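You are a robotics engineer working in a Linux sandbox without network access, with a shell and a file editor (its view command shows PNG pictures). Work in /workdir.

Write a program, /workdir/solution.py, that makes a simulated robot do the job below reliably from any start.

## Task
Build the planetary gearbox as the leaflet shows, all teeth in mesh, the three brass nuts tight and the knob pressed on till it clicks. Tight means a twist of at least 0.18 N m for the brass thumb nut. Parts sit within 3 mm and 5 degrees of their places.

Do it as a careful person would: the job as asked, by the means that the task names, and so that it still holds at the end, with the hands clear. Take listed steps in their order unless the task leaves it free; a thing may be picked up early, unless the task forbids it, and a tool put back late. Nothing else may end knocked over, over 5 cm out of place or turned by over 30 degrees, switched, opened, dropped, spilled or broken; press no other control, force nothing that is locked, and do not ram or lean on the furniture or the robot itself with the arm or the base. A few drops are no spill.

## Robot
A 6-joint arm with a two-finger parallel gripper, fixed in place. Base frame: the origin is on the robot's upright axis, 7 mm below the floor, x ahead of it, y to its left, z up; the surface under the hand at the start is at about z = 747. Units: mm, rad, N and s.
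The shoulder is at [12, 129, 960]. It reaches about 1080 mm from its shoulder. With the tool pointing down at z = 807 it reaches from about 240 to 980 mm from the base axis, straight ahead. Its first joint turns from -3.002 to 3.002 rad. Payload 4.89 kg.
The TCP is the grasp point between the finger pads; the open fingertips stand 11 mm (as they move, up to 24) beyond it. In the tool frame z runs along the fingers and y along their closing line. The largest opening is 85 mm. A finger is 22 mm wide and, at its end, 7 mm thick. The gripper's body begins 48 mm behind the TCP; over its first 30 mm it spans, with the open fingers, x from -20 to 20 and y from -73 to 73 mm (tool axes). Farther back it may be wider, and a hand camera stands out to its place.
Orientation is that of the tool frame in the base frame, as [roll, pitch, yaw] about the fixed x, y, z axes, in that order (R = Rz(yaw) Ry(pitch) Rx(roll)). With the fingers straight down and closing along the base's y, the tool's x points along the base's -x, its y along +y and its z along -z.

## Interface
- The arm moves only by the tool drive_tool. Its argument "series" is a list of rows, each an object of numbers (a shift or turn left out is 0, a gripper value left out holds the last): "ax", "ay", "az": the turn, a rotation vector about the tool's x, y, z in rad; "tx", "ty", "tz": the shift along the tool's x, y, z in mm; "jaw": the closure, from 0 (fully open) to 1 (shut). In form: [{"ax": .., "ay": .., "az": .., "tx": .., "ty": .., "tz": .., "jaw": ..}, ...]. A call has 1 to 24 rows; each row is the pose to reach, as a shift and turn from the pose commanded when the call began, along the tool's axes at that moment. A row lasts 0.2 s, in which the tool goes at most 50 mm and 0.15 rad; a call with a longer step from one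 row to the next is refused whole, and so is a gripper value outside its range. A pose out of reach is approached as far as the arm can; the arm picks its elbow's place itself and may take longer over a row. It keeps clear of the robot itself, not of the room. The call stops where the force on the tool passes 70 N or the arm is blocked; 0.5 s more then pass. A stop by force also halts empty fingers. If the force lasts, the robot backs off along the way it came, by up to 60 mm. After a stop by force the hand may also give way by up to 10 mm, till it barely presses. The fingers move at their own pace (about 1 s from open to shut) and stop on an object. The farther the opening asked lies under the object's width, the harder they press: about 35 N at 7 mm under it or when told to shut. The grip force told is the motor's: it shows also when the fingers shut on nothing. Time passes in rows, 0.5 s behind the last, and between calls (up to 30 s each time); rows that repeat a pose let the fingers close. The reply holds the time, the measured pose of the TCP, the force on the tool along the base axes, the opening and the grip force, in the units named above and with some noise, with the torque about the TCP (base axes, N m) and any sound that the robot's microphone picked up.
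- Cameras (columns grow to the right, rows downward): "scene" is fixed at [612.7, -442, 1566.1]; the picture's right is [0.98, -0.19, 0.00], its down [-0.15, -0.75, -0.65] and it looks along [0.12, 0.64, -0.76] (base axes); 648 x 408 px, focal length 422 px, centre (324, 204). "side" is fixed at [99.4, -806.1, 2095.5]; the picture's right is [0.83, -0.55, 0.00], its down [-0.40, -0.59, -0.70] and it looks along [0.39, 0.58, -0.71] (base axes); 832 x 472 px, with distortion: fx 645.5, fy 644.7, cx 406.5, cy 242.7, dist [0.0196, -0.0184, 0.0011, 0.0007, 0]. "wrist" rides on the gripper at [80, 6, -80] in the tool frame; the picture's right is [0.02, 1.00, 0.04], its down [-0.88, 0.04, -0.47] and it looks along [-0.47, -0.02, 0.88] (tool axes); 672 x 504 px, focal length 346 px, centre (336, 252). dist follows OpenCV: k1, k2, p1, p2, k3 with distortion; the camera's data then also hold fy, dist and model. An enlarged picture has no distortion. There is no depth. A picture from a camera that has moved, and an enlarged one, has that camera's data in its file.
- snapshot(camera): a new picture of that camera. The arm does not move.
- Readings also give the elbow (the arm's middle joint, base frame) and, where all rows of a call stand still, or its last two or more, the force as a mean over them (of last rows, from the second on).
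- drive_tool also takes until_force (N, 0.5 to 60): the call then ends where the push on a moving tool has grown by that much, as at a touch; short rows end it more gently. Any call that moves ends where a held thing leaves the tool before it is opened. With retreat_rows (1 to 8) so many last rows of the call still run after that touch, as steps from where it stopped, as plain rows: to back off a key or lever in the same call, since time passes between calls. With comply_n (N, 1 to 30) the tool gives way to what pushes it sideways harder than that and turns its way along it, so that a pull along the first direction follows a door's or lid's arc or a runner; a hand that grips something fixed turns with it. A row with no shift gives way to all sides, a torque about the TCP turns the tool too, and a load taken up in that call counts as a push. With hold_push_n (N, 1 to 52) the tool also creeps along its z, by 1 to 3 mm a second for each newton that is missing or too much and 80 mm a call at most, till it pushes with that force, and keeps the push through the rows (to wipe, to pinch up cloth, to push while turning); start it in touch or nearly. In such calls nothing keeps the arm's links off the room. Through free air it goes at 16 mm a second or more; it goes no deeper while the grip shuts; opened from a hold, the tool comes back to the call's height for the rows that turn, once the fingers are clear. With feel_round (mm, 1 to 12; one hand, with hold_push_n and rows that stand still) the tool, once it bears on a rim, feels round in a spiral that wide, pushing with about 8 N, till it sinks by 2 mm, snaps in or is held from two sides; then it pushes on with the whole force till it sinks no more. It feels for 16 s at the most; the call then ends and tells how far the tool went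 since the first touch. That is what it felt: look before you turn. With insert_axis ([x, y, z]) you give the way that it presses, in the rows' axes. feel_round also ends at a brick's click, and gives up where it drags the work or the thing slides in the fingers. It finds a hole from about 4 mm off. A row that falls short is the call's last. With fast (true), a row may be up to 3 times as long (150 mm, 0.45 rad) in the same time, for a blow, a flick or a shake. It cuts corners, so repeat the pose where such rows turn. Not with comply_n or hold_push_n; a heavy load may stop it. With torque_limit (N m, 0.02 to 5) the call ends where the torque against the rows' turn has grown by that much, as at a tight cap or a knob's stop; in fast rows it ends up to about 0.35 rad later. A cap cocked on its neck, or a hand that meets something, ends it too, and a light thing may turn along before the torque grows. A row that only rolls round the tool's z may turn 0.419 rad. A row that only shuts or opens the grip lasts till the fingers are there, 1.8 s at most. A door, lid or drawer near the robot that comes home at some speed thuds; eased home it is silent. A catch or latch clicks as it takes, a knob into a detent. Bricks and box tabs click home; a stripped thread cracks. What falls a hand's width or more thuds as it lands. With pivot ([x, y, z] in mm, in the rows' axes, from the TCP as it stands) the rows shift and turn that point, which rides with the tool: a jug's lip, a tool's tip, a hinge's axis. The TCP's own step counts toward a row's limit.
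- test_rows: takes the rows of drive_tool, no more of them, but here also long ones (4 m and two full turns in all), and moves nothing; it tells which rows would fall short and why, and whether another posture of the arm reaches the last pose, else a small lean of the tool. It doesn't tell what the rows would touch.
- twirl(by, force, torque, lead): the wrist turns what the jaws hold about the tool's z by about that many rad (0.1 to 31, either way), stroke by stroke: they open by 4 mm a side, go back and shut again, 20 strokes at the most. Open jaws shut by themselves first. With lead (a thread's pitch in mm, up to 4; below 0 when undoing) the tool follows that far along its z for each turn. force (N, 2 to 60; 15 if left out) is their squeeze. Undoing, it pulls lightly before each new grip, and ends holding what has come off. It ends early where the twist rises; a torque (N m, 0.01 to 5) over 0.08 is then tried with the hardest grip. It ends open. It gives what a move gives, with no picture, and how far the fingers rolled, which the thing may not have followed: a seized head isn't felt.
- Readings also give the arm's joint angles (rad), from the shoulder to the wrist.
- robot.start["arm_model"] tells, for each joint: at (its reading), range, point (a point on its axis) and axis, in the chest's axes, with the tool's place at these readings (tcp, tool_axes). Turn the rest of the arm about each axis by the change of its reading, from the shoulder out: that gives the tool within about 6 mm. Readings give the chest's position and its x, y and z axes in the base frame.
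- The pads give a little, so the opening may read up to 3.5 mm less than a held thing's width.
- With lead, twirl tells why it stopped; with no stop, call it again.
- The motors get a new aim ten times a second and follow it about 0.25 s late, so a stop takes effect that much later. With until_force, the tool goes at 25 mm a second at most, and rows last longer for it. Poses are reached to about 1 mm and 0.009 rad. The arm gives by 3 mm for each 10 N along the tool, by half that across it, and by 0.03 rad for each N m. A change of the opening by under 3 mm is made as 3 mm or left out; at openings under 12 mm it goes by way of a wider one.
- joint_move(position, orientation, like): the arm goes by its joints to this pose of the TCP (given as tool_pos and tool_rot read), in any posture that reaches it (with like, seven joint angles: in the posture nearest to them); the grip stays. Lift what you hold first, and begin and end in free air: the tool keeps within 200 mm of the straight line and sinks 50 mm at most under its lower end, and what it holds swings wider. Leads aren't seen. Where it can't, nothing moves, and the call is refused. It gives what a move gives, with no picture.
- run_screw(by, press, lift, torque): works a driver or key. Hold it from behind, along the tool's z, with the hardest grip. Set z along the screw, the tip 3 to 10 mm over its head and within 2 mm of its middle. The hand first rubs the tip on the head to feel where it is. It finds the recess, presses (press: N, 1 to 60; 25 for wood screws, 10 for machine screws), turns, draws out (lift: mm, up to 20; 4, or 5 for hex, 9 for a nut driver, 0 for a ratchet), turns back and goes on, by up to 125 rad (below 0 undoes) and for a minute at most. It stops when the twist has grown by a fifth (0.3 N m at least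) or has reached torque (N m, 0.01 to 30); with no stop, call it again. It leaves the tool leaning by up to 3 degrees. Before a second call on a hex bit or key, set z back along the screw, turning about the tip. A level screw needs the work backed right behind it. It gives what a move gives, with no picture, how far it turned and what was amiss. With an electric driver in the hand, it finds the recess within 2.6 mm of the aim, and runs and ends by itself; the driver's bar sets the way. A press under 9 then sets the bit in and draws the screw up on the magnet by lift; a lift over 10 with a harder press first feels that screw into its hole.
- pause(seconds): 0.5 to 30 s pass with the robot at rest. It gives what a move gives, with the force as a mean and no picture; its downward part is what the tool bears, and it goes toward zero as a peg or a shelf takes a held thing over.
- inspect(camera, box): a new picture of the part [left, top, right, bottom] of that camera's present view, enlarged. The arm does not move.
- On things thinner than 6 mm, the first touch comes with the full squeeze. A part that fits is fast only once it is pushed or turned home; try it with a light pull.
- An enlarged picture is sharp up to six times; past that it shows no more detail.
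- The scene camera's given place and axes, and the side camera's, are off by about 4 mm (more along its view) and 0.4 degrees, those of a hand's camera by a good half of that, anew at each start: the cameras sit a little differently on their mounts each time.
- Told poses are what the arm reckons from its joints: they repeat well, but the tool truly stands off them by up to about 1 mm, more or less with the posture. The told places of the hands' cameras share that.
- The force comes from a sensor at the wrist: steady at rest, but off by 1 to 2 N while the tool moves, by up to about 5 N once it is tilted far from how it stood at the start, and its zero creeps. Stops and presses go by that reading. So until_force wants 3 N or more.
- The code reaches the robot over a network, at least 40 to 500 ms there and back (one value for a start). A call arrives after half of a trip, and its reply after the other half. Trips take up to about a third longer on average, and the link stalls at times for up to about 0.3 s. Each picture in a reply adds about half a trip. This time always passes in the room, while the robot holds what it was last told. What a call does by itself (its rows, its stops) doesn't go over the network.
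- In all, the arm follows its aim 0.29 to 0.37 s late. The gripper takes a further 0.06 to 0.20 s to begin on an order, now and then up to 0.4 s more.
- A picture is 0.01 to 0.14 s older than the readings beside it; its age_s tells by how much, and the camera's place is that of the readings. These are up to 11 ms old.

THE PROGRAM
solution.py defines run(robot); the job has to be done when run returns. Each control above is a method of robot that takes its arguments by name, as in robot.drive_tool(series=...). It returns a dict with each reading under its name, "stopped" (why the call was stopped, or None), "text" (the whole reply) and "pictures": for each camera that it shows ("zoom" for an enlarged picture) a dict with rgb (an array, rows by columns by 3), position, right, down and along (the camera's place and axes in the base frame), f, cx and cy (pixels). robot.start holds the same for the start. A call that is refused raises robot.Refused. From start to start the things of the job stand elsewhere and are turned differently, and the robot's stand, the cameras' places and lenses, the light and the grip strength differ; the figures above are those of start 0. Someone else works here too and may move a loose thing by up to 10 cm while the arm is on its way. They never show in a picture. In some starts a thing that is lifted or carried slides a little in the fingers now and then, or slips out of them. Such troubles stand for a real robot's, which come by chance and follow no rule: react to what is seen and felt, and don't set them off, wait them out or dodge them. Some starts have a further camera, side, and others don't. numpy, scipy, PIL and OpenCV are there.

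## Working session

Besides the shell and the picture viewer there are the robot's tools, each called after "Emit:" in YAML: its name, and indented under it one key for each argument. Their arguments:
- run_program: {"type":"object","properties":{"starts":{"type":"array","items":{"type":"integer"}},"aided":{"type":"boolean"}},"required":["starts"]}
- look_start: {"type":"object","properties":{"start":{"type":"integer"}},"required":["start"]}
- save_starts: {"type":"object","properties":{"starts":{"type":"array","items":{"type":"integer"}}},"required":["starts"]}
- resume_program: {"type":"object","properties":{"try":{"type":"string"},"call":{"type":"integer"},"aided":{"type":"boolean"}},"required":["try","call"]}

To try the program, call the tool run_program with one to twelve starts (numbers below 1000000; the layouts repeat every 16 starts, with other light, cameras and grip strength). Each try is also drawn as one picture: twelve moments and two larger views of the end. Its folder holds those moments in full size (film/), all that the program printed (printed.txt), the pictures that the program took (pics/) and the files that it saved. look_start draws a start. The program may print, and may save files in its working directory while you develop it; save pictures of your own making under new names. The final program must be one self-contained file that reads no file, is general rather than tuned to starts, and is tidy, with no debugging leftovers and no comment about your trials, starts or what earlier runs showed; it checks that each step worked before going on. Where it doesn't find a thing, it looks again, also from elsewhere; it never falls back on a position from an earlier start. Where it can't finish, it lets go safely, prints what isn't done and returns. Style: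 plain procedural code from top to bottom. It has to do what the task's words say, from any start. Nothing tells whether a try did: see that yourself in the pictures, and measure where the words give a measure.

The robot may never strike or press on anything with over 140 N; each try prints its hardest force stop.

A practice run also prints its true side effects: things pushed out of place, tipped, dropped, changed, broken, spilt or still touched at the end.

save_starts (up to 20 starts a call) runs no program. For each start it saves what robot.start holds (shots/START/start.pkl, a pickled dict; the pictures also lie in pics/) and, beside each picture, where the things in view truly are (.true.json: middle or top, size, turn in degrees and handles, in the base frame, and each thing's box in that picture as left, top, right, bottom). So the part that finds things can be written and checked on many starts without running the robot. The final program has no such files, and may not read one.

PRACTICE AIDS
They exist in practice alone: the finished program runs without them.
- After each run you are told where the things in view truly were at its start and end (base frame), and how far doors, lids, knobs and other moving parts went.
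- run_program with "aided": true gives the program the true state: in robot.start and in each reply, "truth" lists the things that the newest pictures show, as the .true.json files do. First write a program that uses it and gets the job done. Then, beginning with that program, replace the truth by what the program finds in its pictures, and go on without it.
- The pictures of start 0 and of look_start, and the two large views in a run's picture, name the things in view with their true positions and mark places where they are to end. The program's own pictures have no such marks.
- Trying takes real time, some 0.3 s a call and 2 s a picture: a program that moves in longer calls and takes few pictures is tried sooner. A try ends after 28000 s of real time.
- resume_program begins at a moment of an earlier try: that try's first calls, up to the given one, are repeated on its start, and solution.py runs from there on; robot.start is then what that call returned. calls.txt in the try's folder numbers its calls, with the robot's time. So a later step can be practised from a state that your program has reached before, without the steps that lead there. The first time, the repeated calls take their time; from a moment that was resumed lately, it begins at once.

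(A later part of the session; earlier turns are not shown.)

```bash
cd /workdir && cat src/e_job.py; cat dev/wrap.py
```

```text
# ---------------------------------------------------------------- picking parts up

# Where each kind is gripped: the width there, the height of the middle of the contact, how far the
# fingertips reach past it, its place ahead of and to the left of the part's axis, and the turn
# from one such grip to the next.
GRIPS = {
    'ring': dict(width=16.5, level=10.5, depth=4.0, ahead=0, left=67.8, turn=2 * np.pi / TEETH['ring']),
    'sun': dict(width=12.0, level=31.0, depth=6.0, ahead=0, left=0, turn=np.pi / 12),
    'planet': dict(width=22.0, level=17.5, depth=3.5, ahead=0, left=0, turn=np.pi / 12),
    'carrier': dict(width=20.0, level=5.0, depth=3.2, ahead=30, left=0, turn=2 * np.pi / 3),
    'nut': dict(width=25.4, level=11.0, depth=4.5, ahead=0, left=0, turn=np.pi / 12),
    'bush': dict(width=26.0, level=11.0, depth=3.5, ahead=4, left=0, turn=np.pi / 12),
    'knob': dict(width=38.0, level=20.0, depth=6.0, ahead=0, left=0, turn=np.pi / 3),
}
TUMBLED_GRIP = dict(ahead=0, turn=np.pi / 36)
TEETH_GRIP = dict(width=50.0, level=6.0, depth=6.0)
# How far the hand can lean near the bench, with its camera above and below.
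LEAN_BACK, LEAN_AHEAD = np.radians(56), np.radians(41)
UPRIGHT = np.radians(14)


def standing_lean(hold):
    """The lean of the hand at which a part held like this stands upright."""
    return np.arctan2(-hold[0, 2], -hold[2, 2])


def grips(kind, pose, leaning):
    """The tool poses that grip the part, each with its width and how awkward it is."""
    grip, tumbled = dict(GRIPS[kind]), kind in TUMBLES and tilt_of(pose) > UPRIGHT
    if tumbled:
        grip.update(TUMBLED_GRIP, **TEETH_GRIP if kind == 'planet' and tilt_of(pose) > 1 else {})
    width, level, depth, ahead, left = (now['scale'] * grip[key] for key in ('width', 'level', 'depth', 'ahead', 'left'))
    for spin in np.arange(0, 2 * np.pi - 0.01, grip['turn']):
        frame = pose @ turn(z=spin) @ shift(ahead, left, level)
        if abs(frame[2, 1]) > (0.06 if tumbled else 0.6):
            continue
        for lean in np.radians(np.arange(-180, 180, 4)) if leaning else (0.0,):
            tool = frame @ turn(y=-lean) @ DOWN
            slant = np.arctan2(-tool[2, 0], -tool[2, 2])
            if swivel(tool) > 2.1 or not -LEAN_AHEAD < slant < LEAN_AHEAD:
                continue
            left_over = abs(lean - np.clip(lean, -LEAN_BACK, LEAN_AHEAD))
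            awkward = 1.2 * swivel(tool) ** 2 + 4 * abs(slant) + 12 * max(left_over, 0.2)
            for aside, deeper in [(a, d) for a in (0, -4, 4, -7, 7) for d in ((0, -2, 3) if leaning else (0,))]:
                if abs(aside) <= 4 or leaning:
                    yield tool @ shift(aside, 0, depth + deeper - fingertip(width)), width, awkward + 0.5 * abs(aside) - 0.2 * deeper


def best_grip(part, leaning):
    """The grip with the most room round it that the arm can reach, as (tool, width), or None."""
    own = points_of([part])
    around = points_of([thing for thing in beside(part[1][:3, 3], 260 if leaning else 200) if thing is not part])
    best, best_score = None, -np.inf
    for tool, width, awkward in sorted(grips(*part, leaning), key=lambda grip: grip[2]):
        if 6 - awkward <= best_score:
            break
        if spare_reach(shift(z=35) @ tool) < 4 or lowest(tool, width) < now['bench'] + 0.6:
            continue
        if leaning and gaps(tool, width + 4, own).min() < 0.8:
            continue
        room = gaps(tool, width + 9, around).min(initial=6)
        if room > -1 and room - awkward > best_score:
            best, best_score = (tool, width), room - awkward
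    return best


def check_hold():
    """Measures how the part sits in the fingers. One picture tells little about its distance, so
    the part is taken to sit as deep as before unless it has plainly slid."""
    if not now['held']:
        return False
    kind, hold = now['held']
    views, others = [look_at(kind, now['tool'] @ hold, 8)], list(now['built'].values())
    pose, frame = now['tool'] @ hold, now['tool'] @ shift(z=20)
    seen, matched = fit(kind, pose, views, (1, 1, 0.15, 0.003, 0.006, 0.1), others=others, frame=frame)
    change = inverse(pose) @ seen
    if matched > 0.7 and np.linalg.norm(change[:3, 3]) < 0.9:
        seen = pose @ shift(*0.7 * change[:3, 3]) @ turn(*rotvec(change))
    else:
        for sunk, tipped in (0, 0), (4, 0), (8, 0), (2, 0.2), (2, -0.2), (2, 0.45), (2, -0.45):
            guess = frame @ shift(z=sunk) @ turn(y=tipped) @ inverse(frame) @ pose
            guess = search(kind, turns_of(kind, guess) if kind in TUMBLES else [guess], views[0], 8, others)[0]
            other, score = fit(kind, guess, views, (4, 1, 4, 0.01, 0.2, 0.2), (3, 2.5, 2) + WIDTHS, others, frame)
            if score > matched + 0.04:
                seen, matched = other, score
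    if matched > MATCH:
        now['held'] = kind, inverse(now['tool']) @ seen
    return matched > MATCH


def pick(part, tool, width):
    """Grips the part and lifts it off. A last look from just above tells whether it is still there."""
    kind, pose = part
    rise = points_of([part])[:, 2].max() + 5 - lowest(tool, width)
    if travel(within_reach(shift(z=rise) @ tool, 2), width + 9):
        return
    others = [thing for thing in beside(pose[:3, 3]) if thing is not part]
    seen, matched = fit(kind, pose, [look_at(kind, pose, 6)], LYING, others=others)
    if matched < 0.45:
        return
    tool = shift(*(seen - pose)[:3, 3]) @ tool
    go(within_reach(shift(z=rise) @ tool, 2), rest=0)
    if go(tool, step=5, until_force=7) and now['tool'][2, 3] > tool[2, 3] + 2.5:
        return
    set_fingers(0)
    if abs(now['opening'] - width) > 4.5:
        set_fingers(max(now['opening'] + 5, width + 9))
        return
    forget(part)
    now['held'] = kind, inverse(now['tool']) @ seen
    go(within_reach(shift(z=20) @ now['aim'], 3), step=10, rest=0)


def put_down():
    """Sets the held part on a free place of the bench, as nearly upright as the hand can turn it."""
    kind, hold = now['held']
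    lean = np.clip(standing_lean(hold), -LEAN_BACK, LEAN_AHEAD)
    around, base, best, best_score = points_of(things())[::3], now['base'][:3, 3], None, -np.inf
    for site in [a + share * (b - a) for a in now['sites'] for b in now['sites'] for share in (0.25, 0.5)]:
        tool = hand(site, outward(site), lean)
        tool = shift(*(site - middle_of(kind, tool @ hold))[:2], site[2] - lowest(tool, now['opening'], now['held'])) @ tool
        room = min(np.hypot(*(around - site).T[:2]).min() - SHAPES[kind]['radius'], 3 * gaps(tool, 60, around).min(), 55)
        beyond = apart(apply(tool, [0, 0, -150]), now['shoulder']) - apart(base, now['shoulder'])
        beyond = max(beyond - 30, apart(site, now['shoulder']) - apart(base, now['shoulder']), 0)
        score = room - 0.5 * beyond + min(spare_reach(tool) - 40, 0) - 0.03 * (apart(site, now['tool'][:3, 3]) + apart(site, base))
        if score > best_score:
            best, best_score = tool, score
    travel(shift(z=14) @ best)
    if now['held']:
        go(shift(z=-4) @ best, step=3, rest=0, until_force=5)
        now['loose'].append((kind, resting(kind, middle_of(kind, now['tool'] @ hold), yaw=yaw_of(now['tool'] @ hold))))
        now['held'] = None
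        set_fingers(now['opening'] + 12)
        withdraw()


def fetch(kind):
    """Gets a part of this kind squarely into the hand. One that is out of straight reach, has fallen
    over or sits badly in the fingers is first put down on a better place."""
    for _ in range(7):
        part = find(kind)
        if part is None:
            return False
        square = best_grip(part, False) if tilt_of(part[1]) < UPRIGHT else None
        grip = square or best_grip(part, True)
        if grip is None:
            return False
        pick(part, *grip)
        if check_hold() and square and held_square():
            return True
        recover()
    return False


def held_square():
    return tilt_of(DOWN @ now['held'][1]) < UPRIGHT


def recover():
    """Empties the hand after a setback and looks for whatever has gone astray."""
    if now['held']:
        put_down()
    withdraw()
    if missing():
        find_missing(np.r_[now['tool'][:2, 3], now['bench']])


# ---------------------------------------------------------------- building

STEPS = [('ring', 0), ('sun', 0), ('planet', 0), ('planet', 1), ('planet', 2), ('carrier', 0),
         ('nut', 0), ('nut', 1), ('nut', 2), ('bush', 0), ('knob', 0)]
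# For each kind: the level of its seat, how far above that it meets its post or rim, how near to
# the seat it gets by just being lowered, and the turn from one way it fits to the next.
SEATS = {
    'ring': dict(level=FLOOR, meets=4.0, home=2.0, turn=np.pi / 24),
    'sun': dict(level=FLOOR, meets=10.6, home=2.0, turn=2 * np.pi / TEETH['sun']),
    'planet': dict(level=FLOOR, meets=41.7, home=2.0, turn=2 * np.pi / TEETH['planet']),
    'carrier': dict(level=SHOULDER, meets=18.7, home=2.0, turn=2 * np.pi / 3),
    'nut': dict(level=SHOULDER + 8, meets=10.7, home=8.8, turn=np.pi / 12),
    'bush': dict(level=SHOULDER + 2.95, meets=25.0, home=2.0, turn=np.pi / 12),
    'knob': dict(level=FLOOR + 40.55, meets=10.4, home=4.0, turn=np.pi / 3),
}
# The twist that the nuts are given, and the least that counts as tight, in N m.
NUT_TORQUE, TIGHT = 0.26, 0.19


def stud_direction(number):
    return yaw_of(now['base']) + 2 * np.pi * number / 3


def tooth_phase(kind, number):
    """The phase, over one tooth, that the ring or the sun asks of the planet on this stud."""
    sense = 1 if kind == 'ring' else -1
    return wrap(sense * TEETH[kind] * (yaw_of(now['built'][kind, 0][1]) - stud_direction(number)))


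def seat(step):
    """The pose in which the part of this step belongs; gears are turned so that their teeth mesh."""
    kind, number = step
    spin = 0.0
    if kind == 'sun':
        spin = -tooth_phase('ring', 0) / TEETH['sun']
    elif kind == 'planet':
        ring, sun = tooth_phase('ring', number), tooth_phase('sun', number)
        spin = (ring + wrap(sun - ring) / 2) / TEETH['planet']
    elif kind == 'knob':
        spin = yaw_of(now['built']['sun', 0][1]) - stud_direction(0)
    place = now['scale'] * np.array([STUD_CIRCLE if kind in ('planet', 'nut') else 0, 0, SEATS[kind]['level']])
    return now['base'] @ turn(z=2 * np.pi * number / 3) @ shift(*place) @ turn(z=spin)


def best_seat(step, like=None):
    """Of all the ways the held part fits, the one that leaves the fingers the most room, or the one
    nearest to the pose like."""
    poses = [seat(step) @ turn(z=spin) for spin in np.arange(0, 2 * np.pi - 0.01, SEATS[step[0]]['turn'])]
    if like is not None:
        return min(poses, key=lambda pose: abs(wrap(yaw_of(pose) - yaw_of(like))))
    around = points_of(now['built'].values())

    def cost(pose):
        tool = pose @ inverse(now['held'][1])
        crowded = np.log(np.exp(-gaps(tool, now['opening'] + 5, around)).sum() + 0.05)
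        return crowded + swivel(tool) ** 2 + 100 * max(0, swivel(tool) - 1.6)

    return min(poses, key=cost)


def check_base():
    """Whether the base still stands where it was measured."""
    parts = [thing for thing in now['built'].values() if thing[0] != 'base']
    parts += [(now['held'][0], now['tool'] @ now['held'][1])] if now['held'] else []
    base, matched = fit('base', now['base'], [look_at('base', now['base'], 15)], LYING, (3, 2) + WIDTHS, parts)
    if matched > 0.45 and np.abs(points_of([('base', base)]) - points_of([('base', now['base'])]))[:, :2].max() > 0.8:
        move_work(shift(z=now['base'][2, 3] - base[2, 3]) @ base)
    return matched > 0.45


def height_over(pose):
    return (now['tool'] @ now['held'][1])[2, 3] - pose[2, 3] if now['held'] else np.inf


def press(tool, force):
    """Lowers the tool toward a pose, and past it, till it meets this force."""
    go(shift(z=-2 - 0.5 * force) @ tool, step=3 if force < 20 else 2, rest=0, until_force=force)


def wiggle(tool, radius, rock):
    """Keeps a light push on the held part while it circles and rocks a little about its axis."""
    level = at_height(tool, now['aim'][2, 3])
    axis = shift(*(level @ now['held'][1])[:3, 3])
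    rock *= min(1, 22 / SHAPES[now['held'][0]]['radius'])
    poses = [shift(*radius * heading(a)) @ axis @ turn(z=rock * np.sin(1.5 * a)) @ inverse(axis) @ level
             for a in np.linspace(0, 4 * np.pi, 20)]
    drive(poses + [level] * 3, hold_push_n=7)


def insert(step):
    """Carries the held part over its seat and lowers it home. Returns whether it got there."""
    kind = step[0]
    goal, above = best_seat(step), shift(z=(SEATS[kind]['meets'] + 4.5) * now['scale'])
    home = SEATS[kind]['home'] * now['scale']
    tool = above @ goal @ inverse(now['held'][1])
    travel(at_height(tool, max(tool[2, 3], safe_height(tool))))
    for _ in range(4):
        if not (now['held'] and check_base() and check_hold() and held_square()):
            return False
        goal = best_seat(step, now['tool'] @ now['held'][1])
        tool = goal @ inverse(now['held'][1])
        go(above @ tool, step=5, until_force=8)
        if now['held']:
            settle(above @ tool, now['held'][1][:3, 3])
        if now['held']:
            press(tool, 6)
        for size in (0.7, 1.0, 1.7):
            threaded = height_over(goal) < (SEATS[kind]['meets'] - 2) * now['scale']
            if now['held'] and height_over(goal) > home:
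                wiggle(tool, min(size, 1.0) if threaded else size, 0.045 * size)
        if height_over(goal) <= home:
            return True
        if now['held']:
            go(above @ tool, step=4, until_force=12)
    return False


def tighten(step):
    """Runs the nut down its stud, gripped afresh on the stud's axis, till the twist rises."""
    goal = seat(step)
    tips = GRIPS['nut']['level'] - GRIPS['nut']['depth']
    tool = hand(goal[:3, 3] + [0, 0, height_over(goal) + tips + fingertip(now['opening'])], hand_yaw(now['aim']))
    now['held'] = None
    set_fingers(now['opening'] + 6)
    go(tool, step=3)
    settle(tool)
    for _ in range(6):
        reply = read(now['robot'].twirl(by=31, force=15, torque=NUT_TORQUE, lead=1.0))
        now['aim'] = now['tool']
        if reply['stopped']:
            slipped_at = re.search(r'([0-9.]+) N m', reply['stopped'])
            if 'rose to the torque' in reply['stopped'] or slipped_at and float(slipped_at[1]) >= TIGHT:
                return True
    return False


def press_knob(step):
    """Lets go of the knob and presses on its top with the shut fingertips till it clicks."""
    let_go()
    top = apply(seat(step), [0, 0, SHAPES['knob']['height'] * now['scale'] + fingertip(0)])
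    tool = hand(top, outward(top))
    travel(shift(z=14) @ tool)
    set_fingers(0)
    for force in (30, 45, 60, 60):
        if not now['clicked']:
            press(tool, force)
    go(shift(z=14) @ tool, step=6)
    return now['clicked']


def check_work(step, pose):
    """Looks the work over. The part just let go at pose counts as built if it sits in its seat."""
    kind, goal = step[0], seat(step)
    hover(goal[:3, 3], 110)
    others = list(now['built'].values())
    pose = shift(*goal[:3, 3]) @ turn(z=yaw_of(pose))
    pose, matched = locate(kind, pose, look_at(kind, pose, 6), 1, SEATED, others)
    if matched < MATCH or np.linalg.norm((pose - goal)[:3, 3]) > 2:
        now['loose'].append((kind, pose))
        return False
    now['built'][step] = kind, pose
    for gear in [gear for gear in (('ring', 0), ('sun', 0)) if gear != step and kind in ('sun', 'planet')]:
        others = [thing for key, thing in now['built'].items() if key != gear]
        before = now['built'][gear][1]
        after, matched = locate(gear[0], before, look_at(gear[0], before, 6), 1, SEATED, others)
        now['built'][gear] = gear[0], after if matched > MATCH else before
    if kind == 'bush':
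        sun = now['built'].pop(('sun', 0))[1]
        views, others = [look(apply(sun, [0, 0, 47 * now['scale']]), 10)], list(now['built'].values())
        hexagons = [fit('sun', sun @ turn(z=spin), views, SEATED, others=others) for spin in (0, np.pi / 6)]
        now['built']['sun', 0] = 'sun', max(hexagons, key=lambda f: f[1])[0]
    return True


def mount(step):
    """Does one step of the leaflet, starting it afresh after a setback. Returns whether it is done."""
    kind = step[0]
    for _ in range(6):
        if not fetch(kind):
            return False
        now['clicked'] = False
        if insert(step):
            pose = now['tool'] @ now['held'][1]
            fast = tighten(step) if kind == 'nut' else press_knob(step) if kind == 'knob' else True
            if now['held']:
                let_go()
            withdraw()
            if check_work(step, pose):
                return fast
        recover()
        hover(now['base'][:3, 3], 110)
        if not check_base() and not measure_base():
            return False
    return False


def run(robot):
    left = list(STEPS)
    try:
        if get_bearings(robot):
            while left and mount(left[0]):
                left.pop(0)
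        if now['held']:
            put_down()
        withdraw()
        go(within_reach(shift(z=60) @ now['aim']), step=30)
    except robot.Refused as refusal:
        print('The robot refused a move:', refusal)
    if left:
        print('Not done:', ', '.join(f'{kind} {number + 1}' if COUNTS[kind] > 1 else kind for kind, number in left))
    else:
        print('The gearbox is built: teeth in mesh, nuts tight, knob clicked on.')


# ======== development wrapper ========
import pickle as _pk, time as _tm, sys as _sys
_LOG = []; _T0 = _tm.time()
_ST = dict(call=0, n=0)
class _Rob:
    def __init__(s, r): s.r = r; s.start = r.start; s.Refused = r.Refused
    def __getattr__(s, name):
        f = getattr(s.r, name)
        def g(**kw):
            r = f(**kw); _ST['call'] += 1; _ST['t'] = r.get('time', _ST.get('t'))
            if 'tool_pos' in r:
                ex = [l for l in r['text'].split('\n') if l.split(':')[0] not in ('time', 'tool_pos', 'tool_rot', 'contact_force', 'moment', 'opening', 'grip_force', 'joint angles', 'elbow', 'chest position', 'chest axes', "joints allow a turn about the tool's z of")]
                fr = _sys._getframe(1); nm = []
                while fr and len(nm) < 4: nm.append(fr.f_code.co_name); fr = fr.f_back
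                line = f"#{_ST['call']} t{r['time']} {name[:5]} {'<'.join(nm[1:])} {r['tool_pos']} F{r['contact_force']} M{r['moment']} op{r['opening']} g{r['grip_force']} { {k: v for k, v in kw.items() if k != 'series'} or ''} {' | '.join(ex)}"
                _F.write(line + '\n'); _F.flush()
            if 'truth' in r and r['truth']: _ST['truth'] = r['truth']
            return r
        return g
def _dbg(*a):
    _F.write(' '.join(str(x) for x in a) + '\n'); _F.flush()
def _ps(p): return f"{p[:3, 3].round(2).tolist()} yaw {np.degrees(yaw_of(p)):.2f} tilt {np.degrees(p[:2, 2]).round(2).tolist()}" + (' FLIP' if p[2, 2] < 0.5 else '')
_from_hand = from_hand
def from_hand(*a, **k):
    v = _from_hand(*a, **k); v['n'] = _ST['call']
    _LOG.append(('view', dict({k: x for k, x in v.items() if k not in ('rgb', 'tones')}, png=cv2.imencode('.png', v['rgb'])[1])))
    return v
def _who(n=3):
    fr = _sys._getframe(2); nm = []
    while fr and len(nm) < n:
        if fr.f_code.co_name[0] not in '<_' and fr.f_code.co_name != 'locate': nm.append(fr.f_code.co_name)
        fr = fr.f_back
    return nm
_fit = fit
def fit(kind, pose, views, spread, *a, **k):
    p, m = _fit(kind, pose, views, spread, *a, **k)
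    _dbg(f"  fit[{len(_LOG)}]", kind, _who()[0], [v['n'] for v in views], _ps(p), 'd', (p - pose)[:3, 3].round(2).tolist(), f'm={m:.2f}')
    _LOG.append(('fit', kind, pose, [v['n'] for v in views], spread, a, k, p, m, now['scale'], _who()[0]))
    return p, m
def _traced(name, show):
    f = globals()[name]
    def _g(*a, **k):
        r = f(*a, **k); _dbg(f"> #{_ST['call']} t{_ST.get('t')} {name}", show(a, r)); return r
    globals()[name] = _g
def _hs(): return now['held'] and f"{now['held'][0]} {_ps(DOWN @ now['held'][1])} op {now['opening']}"
_traced('calibrate', lambda a, r: (r, round(now['scale'], 4), round(now['bench'], 2), now['camera_error'][:3, 3], rotvec(now['camera_error'])))
_traced('find_missing', lambda a, r: (a, missing()))
_traced('recognise', lambda a, r: (a[0], a[1].round(), len(a[2]), r is not None and _ps(r)))
_traced('find', lambda a, r: r and (r[0], _ps(r[1])))
_traced('measure_base', lambda a, r: r and _ps(now['base']))
_traced('best_grip', lambda a, r: (a[1], r and (f'swivel {swivel(r[0]):.2f} lean {np.degrees(tilt_of(r[0] @ DOWN)):.0f} spare {spare_reach(r[0]):.0f}')))
_traced('pick', lambda a, r: _hs())
_traced('check_hold', lambda a, r: (r, _hs()))
_traced('put_down', lambda a, r: now['tool'][:3, 3])
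_traced('recover', lambda a, r: '')
_traced('press', lambda a, r: (a[1], (now['tool'] - a[0])[:3, 3].round(2), now['clicked']))
_traced('wiggle', lambda a, r: (a[1], (now['tool'] - a[0])[:3, 3].round(2)))
_traced('insert', lambda a, r: (a, r))
_traced('tighten', lambda a, r: r)
_traced('check_work', lambda a, r: (r, r and _ps(inverse(seat(a[0])) @ now['built'][a[0]][1])))
_traced('mount', lambda a, r: (a, r, _snap(a[0][0] + str(a[0][1]))))
_traced('get_bearings', lambda a, r: (r, _snap('start')))
_print = print
def print(*a):
    _print(*a); _dbg('PRINT', *a)
def _snap(tag):
    _pk.dump({k: v for k, v in now.items() if k != 'robot'}, open(f"now_{_ST['call']}_{tag}.pkl", 'wb')); _dbg('SNAP', _ST['call'], tag)
_SAVE = False
_run = run
def run(robot):
    global _F
    _F = open('trace.txt', 'w'); np.set_printoptions(suppress=True, precision=3, linewidth=200)
    try:
        _run(_Rob(robot))
    finally:
        _pk.dump(_LOG, open('log.pkl', 'wb')); _dbg('cpu', _tm.process_time(), 'wall', _T0, _tm.time() - _T0)
```

Emit:
run_program:
  starts: [49,50,51,52,53,54,55,57,58,59,62,63]

```text
start 49: the program ran to its end; ended at 983 s after 367 calls; force stops 0; side effects: none; picture: runs/011_start49/film.png
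truly, at the start (base frame, mm): gearbox base middle [812.0, 226.0, 777.0], turned 11.0 degrees; ring gear middle [742.0, 509.0, 753.0], turned -164.0 degrees; sun gear middle [951.0, 53.0, 772.0], turned -87.0 degrees; planet gear middle [635.0, 400.0, 757.0], turned -46.0 degrees; planet gear middle [928.0, 552.0, 757.0], turned -45.0 degrees; planet gear middle [645.0, -48.0, 757.0], turned 180.0 degrees; planet carrier middle [960.0, -116.0, 749.0], turned 17.0 degrees; shaft bush middle [823.0, 649.0, 753.0], turned -8.0 degrees; brass thumb nut middle [862.0, 13.0, 753.0], turned 26.0 degrees; brass thumb nut middle [827.0, -84.0, 753.0], turned 166.0 degrees; brass thumb nut middle [634.0, 529.0, 753.0], turned -141.0 degrees; drive knob middle [578.0, 298.0, 759.0], turned 68.0 degrees
truly, at the end (base frame, mm): gearbox base middle [812.0, 226.0, 777.0], turned 11.0 degrees; ring gear middle [813.0, 226.0, 772.0], turned -160.0 degrees; sun gear middle [812.0, 226.0, 791.0], turned -67.0 degrees; planet gear middle [804.0, 268.0, 776.0], turned 19.0 degrees; planet gear middle [853.0, 212.0, 776.0], turned -101.0 degrees; planet gear middle [780.0, 198.0, 776.0], turned -125.0 degrees; planet carrier middle [810.0, 236.0, 792.0], turned 11.0 degrees; shaft bush middle [812.0, 226.0, 798.0], turned -72.0 degrees; brass thumb nut middle [804.0, 269.0, 805.0], turned -99.0 degrees; brass thumb nut middle [780.0, 198.0, 805.0], turned 47.0 degrees; brass thumb nut middle [853.0, 212.0, 805.0], turned 48.0 degrees; drive knob middle [812.0, 226.0, 822.0], turned 53.0 degrees; leaflet middle [1108.0, 173.0, 870.0], turned -88.0 degrees
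The gearbox is built: teeth in mesh, nuts tight, knob clicked on.

start 50: the program ran to its end; ended at 1056 s after 324 calls; force stops 0; side effects: none; picture: runs/011_start50/film.png
truly, at the start (base frame, mm): gearbox base middle [771.0, 107.0, 774.0], turned -82.0 degrees; ring gear middle [803.0, 325.0, 753.0], turned -76.0 degrees; sun gear middle [661.0, -236.0, 770.0], turned -159.0 degrees; planet gear middle [498.0, -25.0, 757.0], turned -81.0 degrees; planet gear middle [653.0, 383.0, 757.0], turned -10.0 degrees; planet gear middle [858.0, -260.0, 757.0], turned -114.0 degrees; planet carrier middle [779.0, -110.0, 750.0], turned 100.0 degrees; shaft bush middle [573.0, -31.0, 753.0], turned 117.0 degrees; brass thumb nut middle [473.0, 289.0, 754.0], turned 16.0 degrees; brass thumb nut middle [647.0, 95.0, 754.0], turned 176.0 degrees; brass thumb nut middle [645.0, 296.0, 754.0], turned 96.0 degrees; drive knob middle [960.0, 382.0, 759.0], turned -137.0 degrees
truly, at the end (base frame, mm): gearbox base middle [771.0, 107.0, 774.0], turned -82.0 degrees; ring gear middle [771.0, 107.0, 770.0], turned -100.0 degrees; sun gear middle [771.0, 107.0, 787.0], turned -126.0 degrees; planet gear middle [748.0, 137.0, 774.0], turned -125.0 degrees; planet gear middle [809.0, 112.0, 774.0], turned -29.0 degrees; planet gear middle [757.0, 72.0, 774.0], turned -29.0 degrees; planet carrier middle [768.0, 98.0, 788.0], turned 158.0 degrees; shaft bush middle [772.0, 107.0, 794.0], turned 127.0 degrees; brass thumb nut middle [757.0, 72.0, 800.0], turned 136.0 degrees; brass thumb nut middle [809.0, 113.0, 800.0], turned -50.0 degrees; brass thumb nut middle [748.0, 138.0, 800.0], turned -161.0 degrees; drive knob middle [771.0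, 107.0, 814.0], turned 173.0 degrees; leaflet middle [1016.0, 20.0, 889.0], turned -96.0 degrees
The gearbox is built: teeth in mesh, nuts tight, knob clicked on.

start 51: the program ran to its end; ended at 1094 s after 313 calls; force stops 0; side effects: none; picture: runs/011_start51/film.png
truly, at the start (base frame, mm): gearbox base middle [631.0, 152.0, 767.0], turned -178.0 degrees; ring gear middle [675.0, 367.0, 747.0], turned -81.0 degrees; sun gear middle [792.0, 246.0, 763.0], turned 36.0 degrees; planet gear middle [472.0, -152.0, 750.0], turned 71.0 degrees; planet gear middle [680.0, 519.0, 750.0], turned 110.0 degrees; planet gear middle [775.0, 508.0, 750.0], turned -61.0 degrees; planet carrier middle [743.0, -30.0, 744.0], turned -146.0 degrees; shaft bush middle [658.0, -33.0, 747.0], turned -64.0 degrees; brass thumb nut middle [748.0, -238.0, 747.0], turned -95.0 degrees; brass thumb nut middle [854.0, 465.0, 747.0], turned 41.0 degrees; brass thumb nut middle [850.0, 162.0, 747.0], turned 132.0 degrees; drive knob middle [480.0, 40.0, 752.0], turned -131.0 degrees
truly, at the end (base frame, mm): gearbox base middle [631.0, 152.0, 767.0], turned -178.0 degrees; ring gear middle [632.0, 152.0, 763.0], turned -98.0 degrees; sun gear middle [632.0, 152.0, 780.0], turned 37.0 degrees; planet gear middle [633.0, 115.0, 767.0], turned 172.0 degrees; planet gear middle [663.0, 172.0, 767.0], turned 100.0 degrees; planet gear middle [598.0, 169.0, 767.0], turned -116.0 degrees; planet carrier middle [640.0, 157.0, 781.0], turned -57.0 degrees; shaft bush middle [631.0, 152.0, 786.0], turned -33.0 degrees; brass thumb nut middle [598.0, 169.0, 792.0], turned -7.0 degrees; brass thumb nut middle [663.0, 172.0, 792.0], turned 85.0 degrees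; brass thumb nut middle [633.0, 114.0, 792.0], turned -133.0 degrees; drive knob middle [632.0, 152.0, 807.0], turned -82.0 degrees; leaflet middle [1023.0, 50.0, 880.0], turned -89.0 degrees
The gearbox is built: teeth in mesh, nuts tight, knob clicked on.

start 52: the program ran to its end; ended at 652 s after 268 calls; force stops 0; side effects: none; picture: runs/011_start52/film.png
truly, at the start (base frame, mm): gearbox base middle [606.0, -25.0, 770.0], turned 165.0 degrees; ring gear middle [673.0, 227.0, 749.0], turned -87.0 degrees; sun gear middle [746.0, -384.0, 766.0], turned -7.0 degrees; planet gear middle [821.0, 119.0, 752.0], turned 90.0 degrees; planet gear middle [684.0, 358.0, 752.0], turned -95.0 degrees; planet gear middle [502.0, 256.0, 752.0], turned -136.0 degrees; planet carrier middle [720.0, -218.0, 746.0], turned -31.0 degrees; shaft bush middle [468.0, -334.0, 749.0], turned -82.0 degrees; brass thumb nut middle [605.0, 391.0, 749.0], turned 89.0 degrees; brass thumb nut middle [584.0, -139.0, 749.0], turned 73.0 degrees; brass thumb nut middle [780.0, -8.0, 749.0], turned -105.0 degrees; drive knob middle [672.0, -367.0, 755.0], turned 46.0 degrees; extruder cover middle [548.0, -448.0, 749.0], turned -119.0 degrees; red thumb nut middle [644.0, -450.0, 749.0], turned -53.0 degrees; extruder body middle [570.0, -567.0, 749.0], turned -78.0 degrees
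truly, at the end (base frame, mm): gearbox base middle [606.0, -25.0, 770.0], turned 165.0 degrees; ring gear middle [606.0, -25.0, 766.0], turned -109.0 degrees; sun gear middle [606.0, -25.0, 783.0], turned -4.0 degrees; planet gear middle [595.0, -63.0, 769.0], turned 149.0 degrees; planet gear middle [579.0, 2.0, 769.0], turned -163.0 degrees; planet gear middle [643.0, -16.0, 769.0], turned -139.0 degrees; planet carrier middle [599.0, -19.0, 784.0], turned 45.0 degrees; shaft bush middle [468.0, -334.0, 749.0], turned -82.0 degrees; brass thumb nut middle [605.0, 391.0, 749.0], turned 89.0 degrees; brass thumb nut middle [596.0, -63.0, 796.0], turned 52.0 degrees; brass thumb nut middle [475.0, -188.0, 754.0], turned 65.0 degrees; drive knob middle [672.0, -367.0, 755.0], turned 46.0 degrees; leaflet middle [989.0, 40.0, 876.0], turned -84.0 degrees; extruder cover middle [548.0, -448.0, 749.0], turned -119.0 degrees; red thumb nut middle [644.0, -450.0, 749.0], turned -53.0 degrees
Not done: nut 2, nut 3, bush, knob

start 53: the program ran to its end; ended at 390 s after 236 calls; force stops 0; side effects: none; picture: runs/011_start53/film.png
truly, at the start (base frame, mm): gearbox base middle [676.0, 144.0, 777.0], turned -97.0 degrees; ring gear middle [646.0, 349.0, 754.0], turned -94.0 degrees; sun gear middle [583.0, -173.0, 772.0], turned -143.0 degrees; planet gear middle [805.0, 428.0, 758.0], turned 109.0 degrees; planet gear middle [454.0, 282.0, 758.0], turned 6.0 degrees; planet gear middle [486.0, 107.0, 758.0], turned 171.0 degrees; planet carrier middle [794.0, -41.0, 751.0], turned -111.0 degrees; shaft bush middle [440.0, 365.0, 754.0], turned -124.0 degrees; brass thumb nut middle [427.0, 492.0, 755.0], turned 14.0 degrees; brass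 thumb nut middle [491.0, 201.0, 755.0], turned 17.0 degrees; brass thumb nut middle [691.0, -203.0, 755.0], turned -121.0 degrees; drive knob middle [803.0, 105.0, 760.0], turned -65.0 degrees; extruder cover middle [645.0, -298.0, 753.0], turned -93.0 degrees; red thumb nut middle [811.0, -318.0, 755.0], turned -94.0 degrees; red thumb nut middle [773.0, -397.0, 755.0], turned -75.0 degrees; extruder body middle [729.0, -462.0, 754.0], turned -41.0 degrees
truly, at the end (base frame, mm): gearbox base middle [672.0, 135.0, 777.0], turned -95.0 degrees; ring gear middle [672.0, 135.0, 773.0], turned -137.0 degrees; sun gear middle [672.0, 135.0, 791.0], turned -112.0 degrees; planet gear middle [648.0, 101.0, 776.0], turned 129.0 degrees; planet gear middle [654.0, 172.0, 776.0], turned -86.0 degrees; planet gear middle [713.0, 132.0, 776.0], turned 154.0 degrees; planet carrier middle [794.0, -41.0, 751.0], turned -111.0 degrees; shaft bush middle [440.0, 365.0, 754.0], turned -124.0 degrees; brass thumb nut middle [427.0, 492.0, 755.0], turned 14.0 degrees; brass thumb nut middle [491.0, 201.0, 755.0], turned 17.0 degrees; brass thumb nut middle [691.0, -203.0, 755.0], turned -121.0 degrees; drive knob middle [803.0, 105.0, 760.0], turned -65.0 degrees
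Not done: planet 3, carrier, nut 1, nut 2, nut 3, bush, knob

start 54: the program ran to its end; ended at 1002 s after 324 calls; force stops 0; side effects: none; picture: runs/011_start54/film.png
truly, at the start (base frame, mm): gearbox base middle [748.0, 210.0, 763.0], turned -74.0 degrees; ring gear middle [608.0, 493.0, 739.0], turned 177.0 degrees; sun gear middle [708.0, 49.0, 758.0], turned -136.0 degrees; planet gear middle [540.0, 642.0, 743.0], turned 95.0 degrees; planet gear middle [830.0, 26.0, 743.0], turned -66.0 degrees; planet gear middle [552.0, 264.0, 743.0], turned -13.0 degrees; planet carrier middle [872.0, -130.0, 735.0], turned 91.0 degrees; shaft bush middle [856.0, 364.0, 739.0], turned -15.0 degrees; brass thumb nut middle [809.0, 483.0, 740.0], turned -153.0 degrees; brass thumb nut middle [774.0, 424.0, 740.0], turned 43.0 degrees; brass thumb nut middle [574.0, 31.0, 740.0], turned 175.0 degrees; drive knob middle [641.0, -84.0, 745.0], turned -23.0 degrees; extruder cover middle [740.0, -259.0, 738.0], turned -78.0 degrees; extruder body middle [692.0, -390.0, 739.0], turned -115.0 degrees; red thumb nut middle [789.0, -354.0, 740.0], turned -114.0 degrees; red thumb nut middle [875.0, -264.0, 740.0], turned -65.0 degrees
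truly, at the end (base frame, mm): gearbox base middle [748.0, 210.0, 763.0], turned -74.0 degrees; ring gear middle [748.0, 210.0, 758.0], turned 136.0 degrees; sun gear middle [748.0, 210.0, 777.0], turned -103.0 degrees; planet gear middle [738.0, 169.0, 762.0], turned 111.0 degrees; planet gear middle [789.0, 222.0, 762.0], turned -57.0 degrees; planet gear middle [718.0, 239.0, 762.0], turned -80.0 degrees; planet carrier middle [745.0, 200.0, 778.0], turned 166.0 degrees; shaft bush middle [748.0, 211.0, 784.0], turned -28.0 degrees; brass thumb nut middle [738.0, 169.0, 791.0], turned -137.0 degrees; brass thumb nut middle [789.0, 222.0, 791.0], turned 59.0 degrees; brass thumb nut middle [717.0, 240.0, 791.0], turned -159.0 degrees; drive knob middle [748.0, 210.0, 807.0], turned 17.0 degrees; leaflet middle [1057.0, 235.0, 865.0], turned -99.0 degrees
The gearbox is built: teeth in mesh, nuts tight, knob clicked on.

start 55: the program ran to its end; ended at 893 s after 316 calls; force stops 0; side effects: none; picture: runs/011_start55/film.png
truly, at the start (base frame, mm): gearbox base middle [733.0, 73.0, 766.0], turned -100.0 degrees; ring gear middle [597.0, 301.0, 744.0], turned -147.0 degrees; sun gear middle [610.0, -66.0, 762.0], turned 120.0 degrees; planet gear middle [887.0, 365.0, 748.0], turned 66.0 degrees; planet gear middle [746.0, 374.0, 748.0], turned 130.0 degrees; planet gear middle [627.0, -166.0, 748.0], turned 14.0 degrees; planet carrier middle [903.0, -255.0, 741.0], turned -39.0 degrees; shaft bush middle [704.0, -154.0, 744.0], turned 2.0 degrees; brass thumb nut middle [701.0, -231.0, 745.0], turned -98.0 degrees; brass thumb nut middle [826.0, 331.0, 745.0], turned -107.0 degrees; brass thumb nut middle [805.0, 282.0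, 745.0], turned -162.0 degrees; drive knob middle [735.0, -91.0, 750.0], turned 1.0 degrees; extruder cover middle [607.0, -400.0, 744.0], turned -67.0 degrees; extruder body middle [647.0, -547.0, 744.0], turned -95.0 degrees; red thumb nut middle [766.0, -446.0, 745.0], turned -44.0 degrees; red thumb nut middle [764.0, -498.0, 745.0], turned -85.0 degrees
truly, at the end (base frame, mm): gearbox base middle [733.0, 74.0, 766.0], turned -100.0 degrees; ring gear middle [733.0, 74.0, 762.0], turned 167.0 degrees; sun gear middle [733.0, 74.0, 779.0], turned 123.0 degrees; planet gear middle [708.0, 44.0, 765.0], turned 101.0 degrees; planet gear middle [720.0, 111.0, 765.0], turned 29.0 degrees; planet gear middle [772.0, 68.0, 765.0], turned 4.0 degrees; planet carrier middle [730.0, 84.0, 780.0], turned 20.0 degrees; shaft bush middle [733.0, 74.0, 786.0], turned 9.0 degrees; brass thumb nut middle [708.0, 44.0, 792.0], turned 165.0 degrees; brass thumb nut middle [719.0, 111.0, 792.0], turned 132.0 degrees; brass thumb nut middle [772.0, 68.0, 792.0], turned 84.0 degrees; drive knob middle [733.0, 74.0, 807.0], turned 4.0 degrees; leaflet middle [1046.0, 92.0, 865.0], turned -85.0 degrees
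The gearbox is built: teeth in mesh, nuts tight, knob clicked on.

start 57: the program ran to its end; ended at 908 s after 336 calls; force stops 0; side effects: none; picture: runs/011_start57/film.png
truly, at the start (base frame, mm): gearbox base middle [818.0, -1.0, 761.0], turned -85.0 degrees; ring gear middle [608.0, 188.0, 739.0], turned -46.0 degrees; sun gear middle [615.0, -67.0, 756.0], turned -91.0 degrees; planet gear middle [763.0, 373.0, 742.0], turned -15.0 degrees; planet gear middle [822.0, 133.0, 742.0], turned 92.0 degrees; planet gear middle [679.0, -198.0, 742.0], turned 166.0 degrees; planet carrier middle [776.0, -254.0, 736.0], turned -51.0 degrees; shaft bush middle [783.0, -349.0, 739.0], turned 45.0 degrees; brass thumb nut middle [1005.0, 284.0, 740.0], turned 179.0 degrees; brass thumb nut middle [837.0, 336.0, 740.0], turned 139.0 degrees; brass thumb nut middle [847.0, -141.0, 740.0], turned -7.0 degrees; drive knob middle [805.0, -124.0, 745.0], turned -51.0 degrees
truly, at the end (base frame, mm): gearbox base middle [818.0, 0.0, 761.0], turned -85.0 degrees; ring gear middle [818.0, 0.0, 756.0], turned -75.0 degrees; sun gear middle [818.0, 0.0, 773.0], turned -104.0 degrees; planet gear middle [802.0, -36.0, 760.0], turned 20.0 degrees; planet gear middle [857.0, 3.0, 760.0], turned 92.0 degrees; planet gear middle [796.0, 32.0, 760.0], turned 140.0 degrees; planet carrier middle [828.0, 0.0, 775.0], turned -85.0 degrees; shaft bush middle [818.0, -1.0, 780.0], turned 80.0 degrees; brass thumb nut middle [802.0, -36.0, 786.0], turned -174.0 degrees; brass thumb nut middle [796.0, 31.0, 786.0], turned 109.0 degrees; brass thumb nut middle [857.0, 3.0, 786.0], turned -7.0 degrees; drive knob middle [818.0, 0.0, 801.0], turned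 -42.0 degrees; leaflet middle [1051.0, -28.0, 871.0], turned -95.0 degrees
The gearbox is built: teeth in mesh, nuts tight, knob clicked on.

start 58: the program ran to its end; ended at 1165 s after 342 calls; force stops 0; side effects: none; picture: runs/011_start58/film.png
truly, at the start (base frame, mm): gearbox base middle [768.0, 119.0, 768.0], turned -96.0 degrees; ring gear middle [740.0, 332.0, 745.0], turned -96.0 degrees; sun gear middle [560.0, 204.0, 763.0], turned -63.0 degrees; planet gear middle [671.0, -152.0, 748.0], turned 79.0 degrees; planet gear middle [787.0, -44.0, 748.0], turned -1.0 degrees; planet gear middle [554.0, 94.0, 748.0], turned -126.0 degrees; planet carrier middle [806.0, -201.0, 741.0], turned 117.0 degrees; shaft bush middle [643.0, -23.0, 745.0], turned -161.0 degrees; brass thumb nut middle [838.0, 389.0, 745.0], turned -122.0 degrees; brass thumb nut middle [510.0, 444.0, 745.0], turned 172.0 degrees; brass thumb nut middle [776.0, 471.0, 745.0], turned 27.0 degrees; drive knob middle [602.0, 443.0, 751.0], turned -135.0 degrees
truly, at the end (base frame, mm): gearbox base middle [767.0, 119.0, 768.0], turned -94.0 degrees; ring gear middle [767.0, 119.0, 763.0], turned -135.0 degrees; sun gear middle [768.0, 119.0, 782.0], turned -82.0 degrees; planet gear middle [744.0, 85.0, 767.0], turned 131.0 degrees; planet gear middle [810.0, 116.0, 767.0], turned -13.0 degrees; planet gear middle [749.0, 157.0, 767.0], turned 155.0 degrees; planet carrier middle [761.0, 111.0, 783.0], turned 146.0 degrees; shaft bush middle [767.0, 119.0, 789.0], turned -166.0 degrees; brass thumb nut middle [809.0, 116.0, 796.0], turned 110.0 degrees; brass thumb nut middle [744.0, 84.0, 796.0], turned 34.0 degrees; brass thumb nut middle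 [749.0, 157.0, 796.0], turned -91.0 degrees; drive knob middle [768.0, 119.0, 812.0], turned -142.0 degrees; leaflet middle [1004.0, 192.0, 862.0], turned -80.0 degrees
The gearbox is built: teeth in mesh, nuts tight, knob clicked on.

start 59: the program ran to its end; ended at 966 s after 321 calls; force stops 0; side effects: none; picture: runs/011_start59/film.png
truly, at the start (base frame, mm): gearbox base middle [676.0, 265.0, 761.0], turned 102.0 degrees; ring gear middle [584.0, 483.0, 738.0], turned -85.0 degrees; sun gear middle [622.0, -111.0, 756.0], turned -46.0 degrees; planet gear middle [753.0, 507.0, 742.0], turned -124.0 degrees; planet gear middle [620.0, 665.0, 742.0], turned 23.0 degrees; planet gear middle [467.0, 192.0, 742.0], turned -156.0 degrees; planet carrier middle [510.0, 12.0, 734.0], turned 175.0 degrees; shaft bush middle [525.0, 103.0, 738.0], turned 138.0 degrees; brass thumb nut middle [707.0, 132.0, 739.0], turned 76.0 degrees; brass thumb nut middle [502.0, -79.0, 739.0], turned 86.0 degrees; brass thumb nut middle [504.0, 627.0, 739.0], turned -108.0 degrees; drive knob middle [484.0, 728.0, 744.0], turned -80.0 degrees
truly, at the end (base frame, mm): gearbox base middle [676.0, 264.0, 761.0], turned 102.0 degrees; ring gear middle [676.0, 264.0, 757.0], turned -104.0 degrees; sun gear middle [677.0, 265.0, 775.0], turned -4.0 degrees; planet gear middle [704.0, 233.0, 760.0], turned 156.0 degrees; planet gear middle [690.0, 304.0, 760.0], turned 60.0 degrees; planet gear middle [635.0, 256.0, 760.0], turned 180.0 degrees; planet carrier middle [684.0, 257.0, 777.0], turned -138.0 degrees; shaft bush middle [677.0, 264.0, 782.0], turned -166.0 degrees; brass thumb nut middle [635.0, 256.0, 789.0], turned -68.0 degrees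; brass thumb nut middle [704.0, 233.0, 789.0], turned -68.0 degrees; brass thumb nut middle [690.0, 304.0, 789.0], turned 65.0 degrees; drive knob middle [677.0, 265.0, 805.0], turned -124.0 degrees; leaflet middle [940.0, 231.0, 873.0], turned -85.0 degrees
The gearbox is built: teeth in mesh, nuts tight, knob clicked on.

start 62: the program ran to its end; ended at 371 s after 141 calls; force stops 0; side effects: none; picture: runs/011_start62/film.png
truly, at the start (base frame, mm): gearbox base middle [680.0, 28.0, 766.0], turned -76.0 degrees; ring gear middle [579.0, 235.0, 744.0], turned -81.0 degrees; sun gear middle [527.0, -7.0, 762.0], turned 142.0 degrees; planet gear middle [635.0, 433.0, 747.0], turned -14.0 degrees; planet gear middle [515.0, -111.0, 747.0], turned 175.0 degrees; planet gear middle [576.0, 380.0, 747.0], turned -65.0 degrees; planet carrier middle [641.0, -287.0, 740.0], turned 122.0 degrees; shaft bush middle [749.0, -195.0, 744.0], turned 19.0 degrees; brass thumb nut middle [516.0, 373.0, 744.0], turned -80.0 degrees; brass thumb nut middle [869.0, 242.0, 744.0], turned -165.0 degrees; brass thumb nut middle [459.0, -149.0, 744.0], turned 34.0 degrees; drive knob middle [464.0, -259.0, 750.0], turned 0.0 degrees
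truly, at the end (base frame, mm): gearbox base middle [680.0, 28.0, 766.0], turned -76.0 degrees; ring gear middle [579.0, 235.0, 744.0], turned -81.0 degrees; sun gear middle [527.0, -7.0, 762.0], turned 142.0 degrees; planet gear middle [635.0, 433.0, 747.0], turned -14.0 degrees; planet gear middle [515.0, -111.0, 747.0], turned 175.0 degrees; planet gear middle [576.0, 380.0, 747.0], turned -65.0 degrees; planet carrier middle [641.0, -287.0, 740.0], turned 122.0 degrees; shaft bush middle [749.0, -195.0, 744.0], turned 19.0 degrees; brass thumb nut middle [516.0, 373.0, 744.0], turned -80.0 degrees; brass thumb nut middle [869.0, 242.0, 744.0], turned -165.0 degrees; brass thumb nut middle [459.0, -149.0, 744.0], turned 34.0 degrees; drive knob middle [464.0, -259.0, 750.0], turned 0.0 degrees
Not done: ring, sun, planet 1, planet 2, planet 3, carrier, nut 1, nut 2, nut 3, bush, knob

start 63: the program ran to its end; ended at 1078 s after 327 calls; force stops 0; side effects: none; picture: runs/011_start63/film.png
truly, at the start (base frame, mm): gearbox base middle [773.0, 65.0, 766.0], turned -164.0 degrees; ring gear middle [767.0, 244.0, 746.0], turned -78.0 degrees; sun gear middle [618.0, 38.0, 762.0], turned -51.0 degrees; planet gear middle [701.0, -229.0, 749.0], turned -116.0 degrees; planet gear middle [784.0, 498.0, 749.0], turned 78.0 degrees; planet gear middle [712.0, -366.0, 749.0], turned -119.0 degrees; planet carrier middle [841.0, -312.0, 742.0], turned 128.0 degrees; shaft bush middle [711.0, -117.0, 746.0], turned 95.0 degrees; brass thumb nut middle [809.0, -118.0, 746.0], turned 139.0 degrees; brass thumb nut middle [569.0, 348.0, 746.0], turned 25.0 degrees; brass thumb nut middle [859.0, 278.0, 746.0], turned -115.0 degrees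; drive knob middle [544.0, 257.0, 751.0], turned 80.0 degrees
truly, at the end (base frame, mm): gearbox base middle [774.0, 65.0, 766.0], turned -164.0 degrees; ring gear middle [774.0, 65.0, 762.0], turned -91.0 degrees; sun gear middle [774.0, 65.0, 779.0], turned -42.0 degrees; planet gear middle [784.0, 28.0, 766.0], turned -148.0 degrees; planet gear middle [800.0, 92.0, 766.0], turned 94.0 degrees; planet gear middle [737.0, 73.0, 766.0], turned -99.0 degrees; planet carrier middle [777.0, 55.0, 780.0], turned -164.0 degrees; shaft bush middle [774.0, 64.0, 785.0], turned 153.0 degrees; brass thumb nut middle [785.0, 28.0, 791.0], turned -82.0 degrees; brass thumb nut middle [738.0, 74.0, 791.0], turned 139.0 degrees; brass thumb nut middle [800.0, 92.0, 791.0], turned 33.0 degrees; drive knob middle [774.0, 65.0, 806.0], turned 77.0 degrees; leaflet middle [1056.0, 78.0, 882.0], turned -95.0 degrees
The gearbox is built: teeth in mesh, nuts tight, knob clicked on.
```

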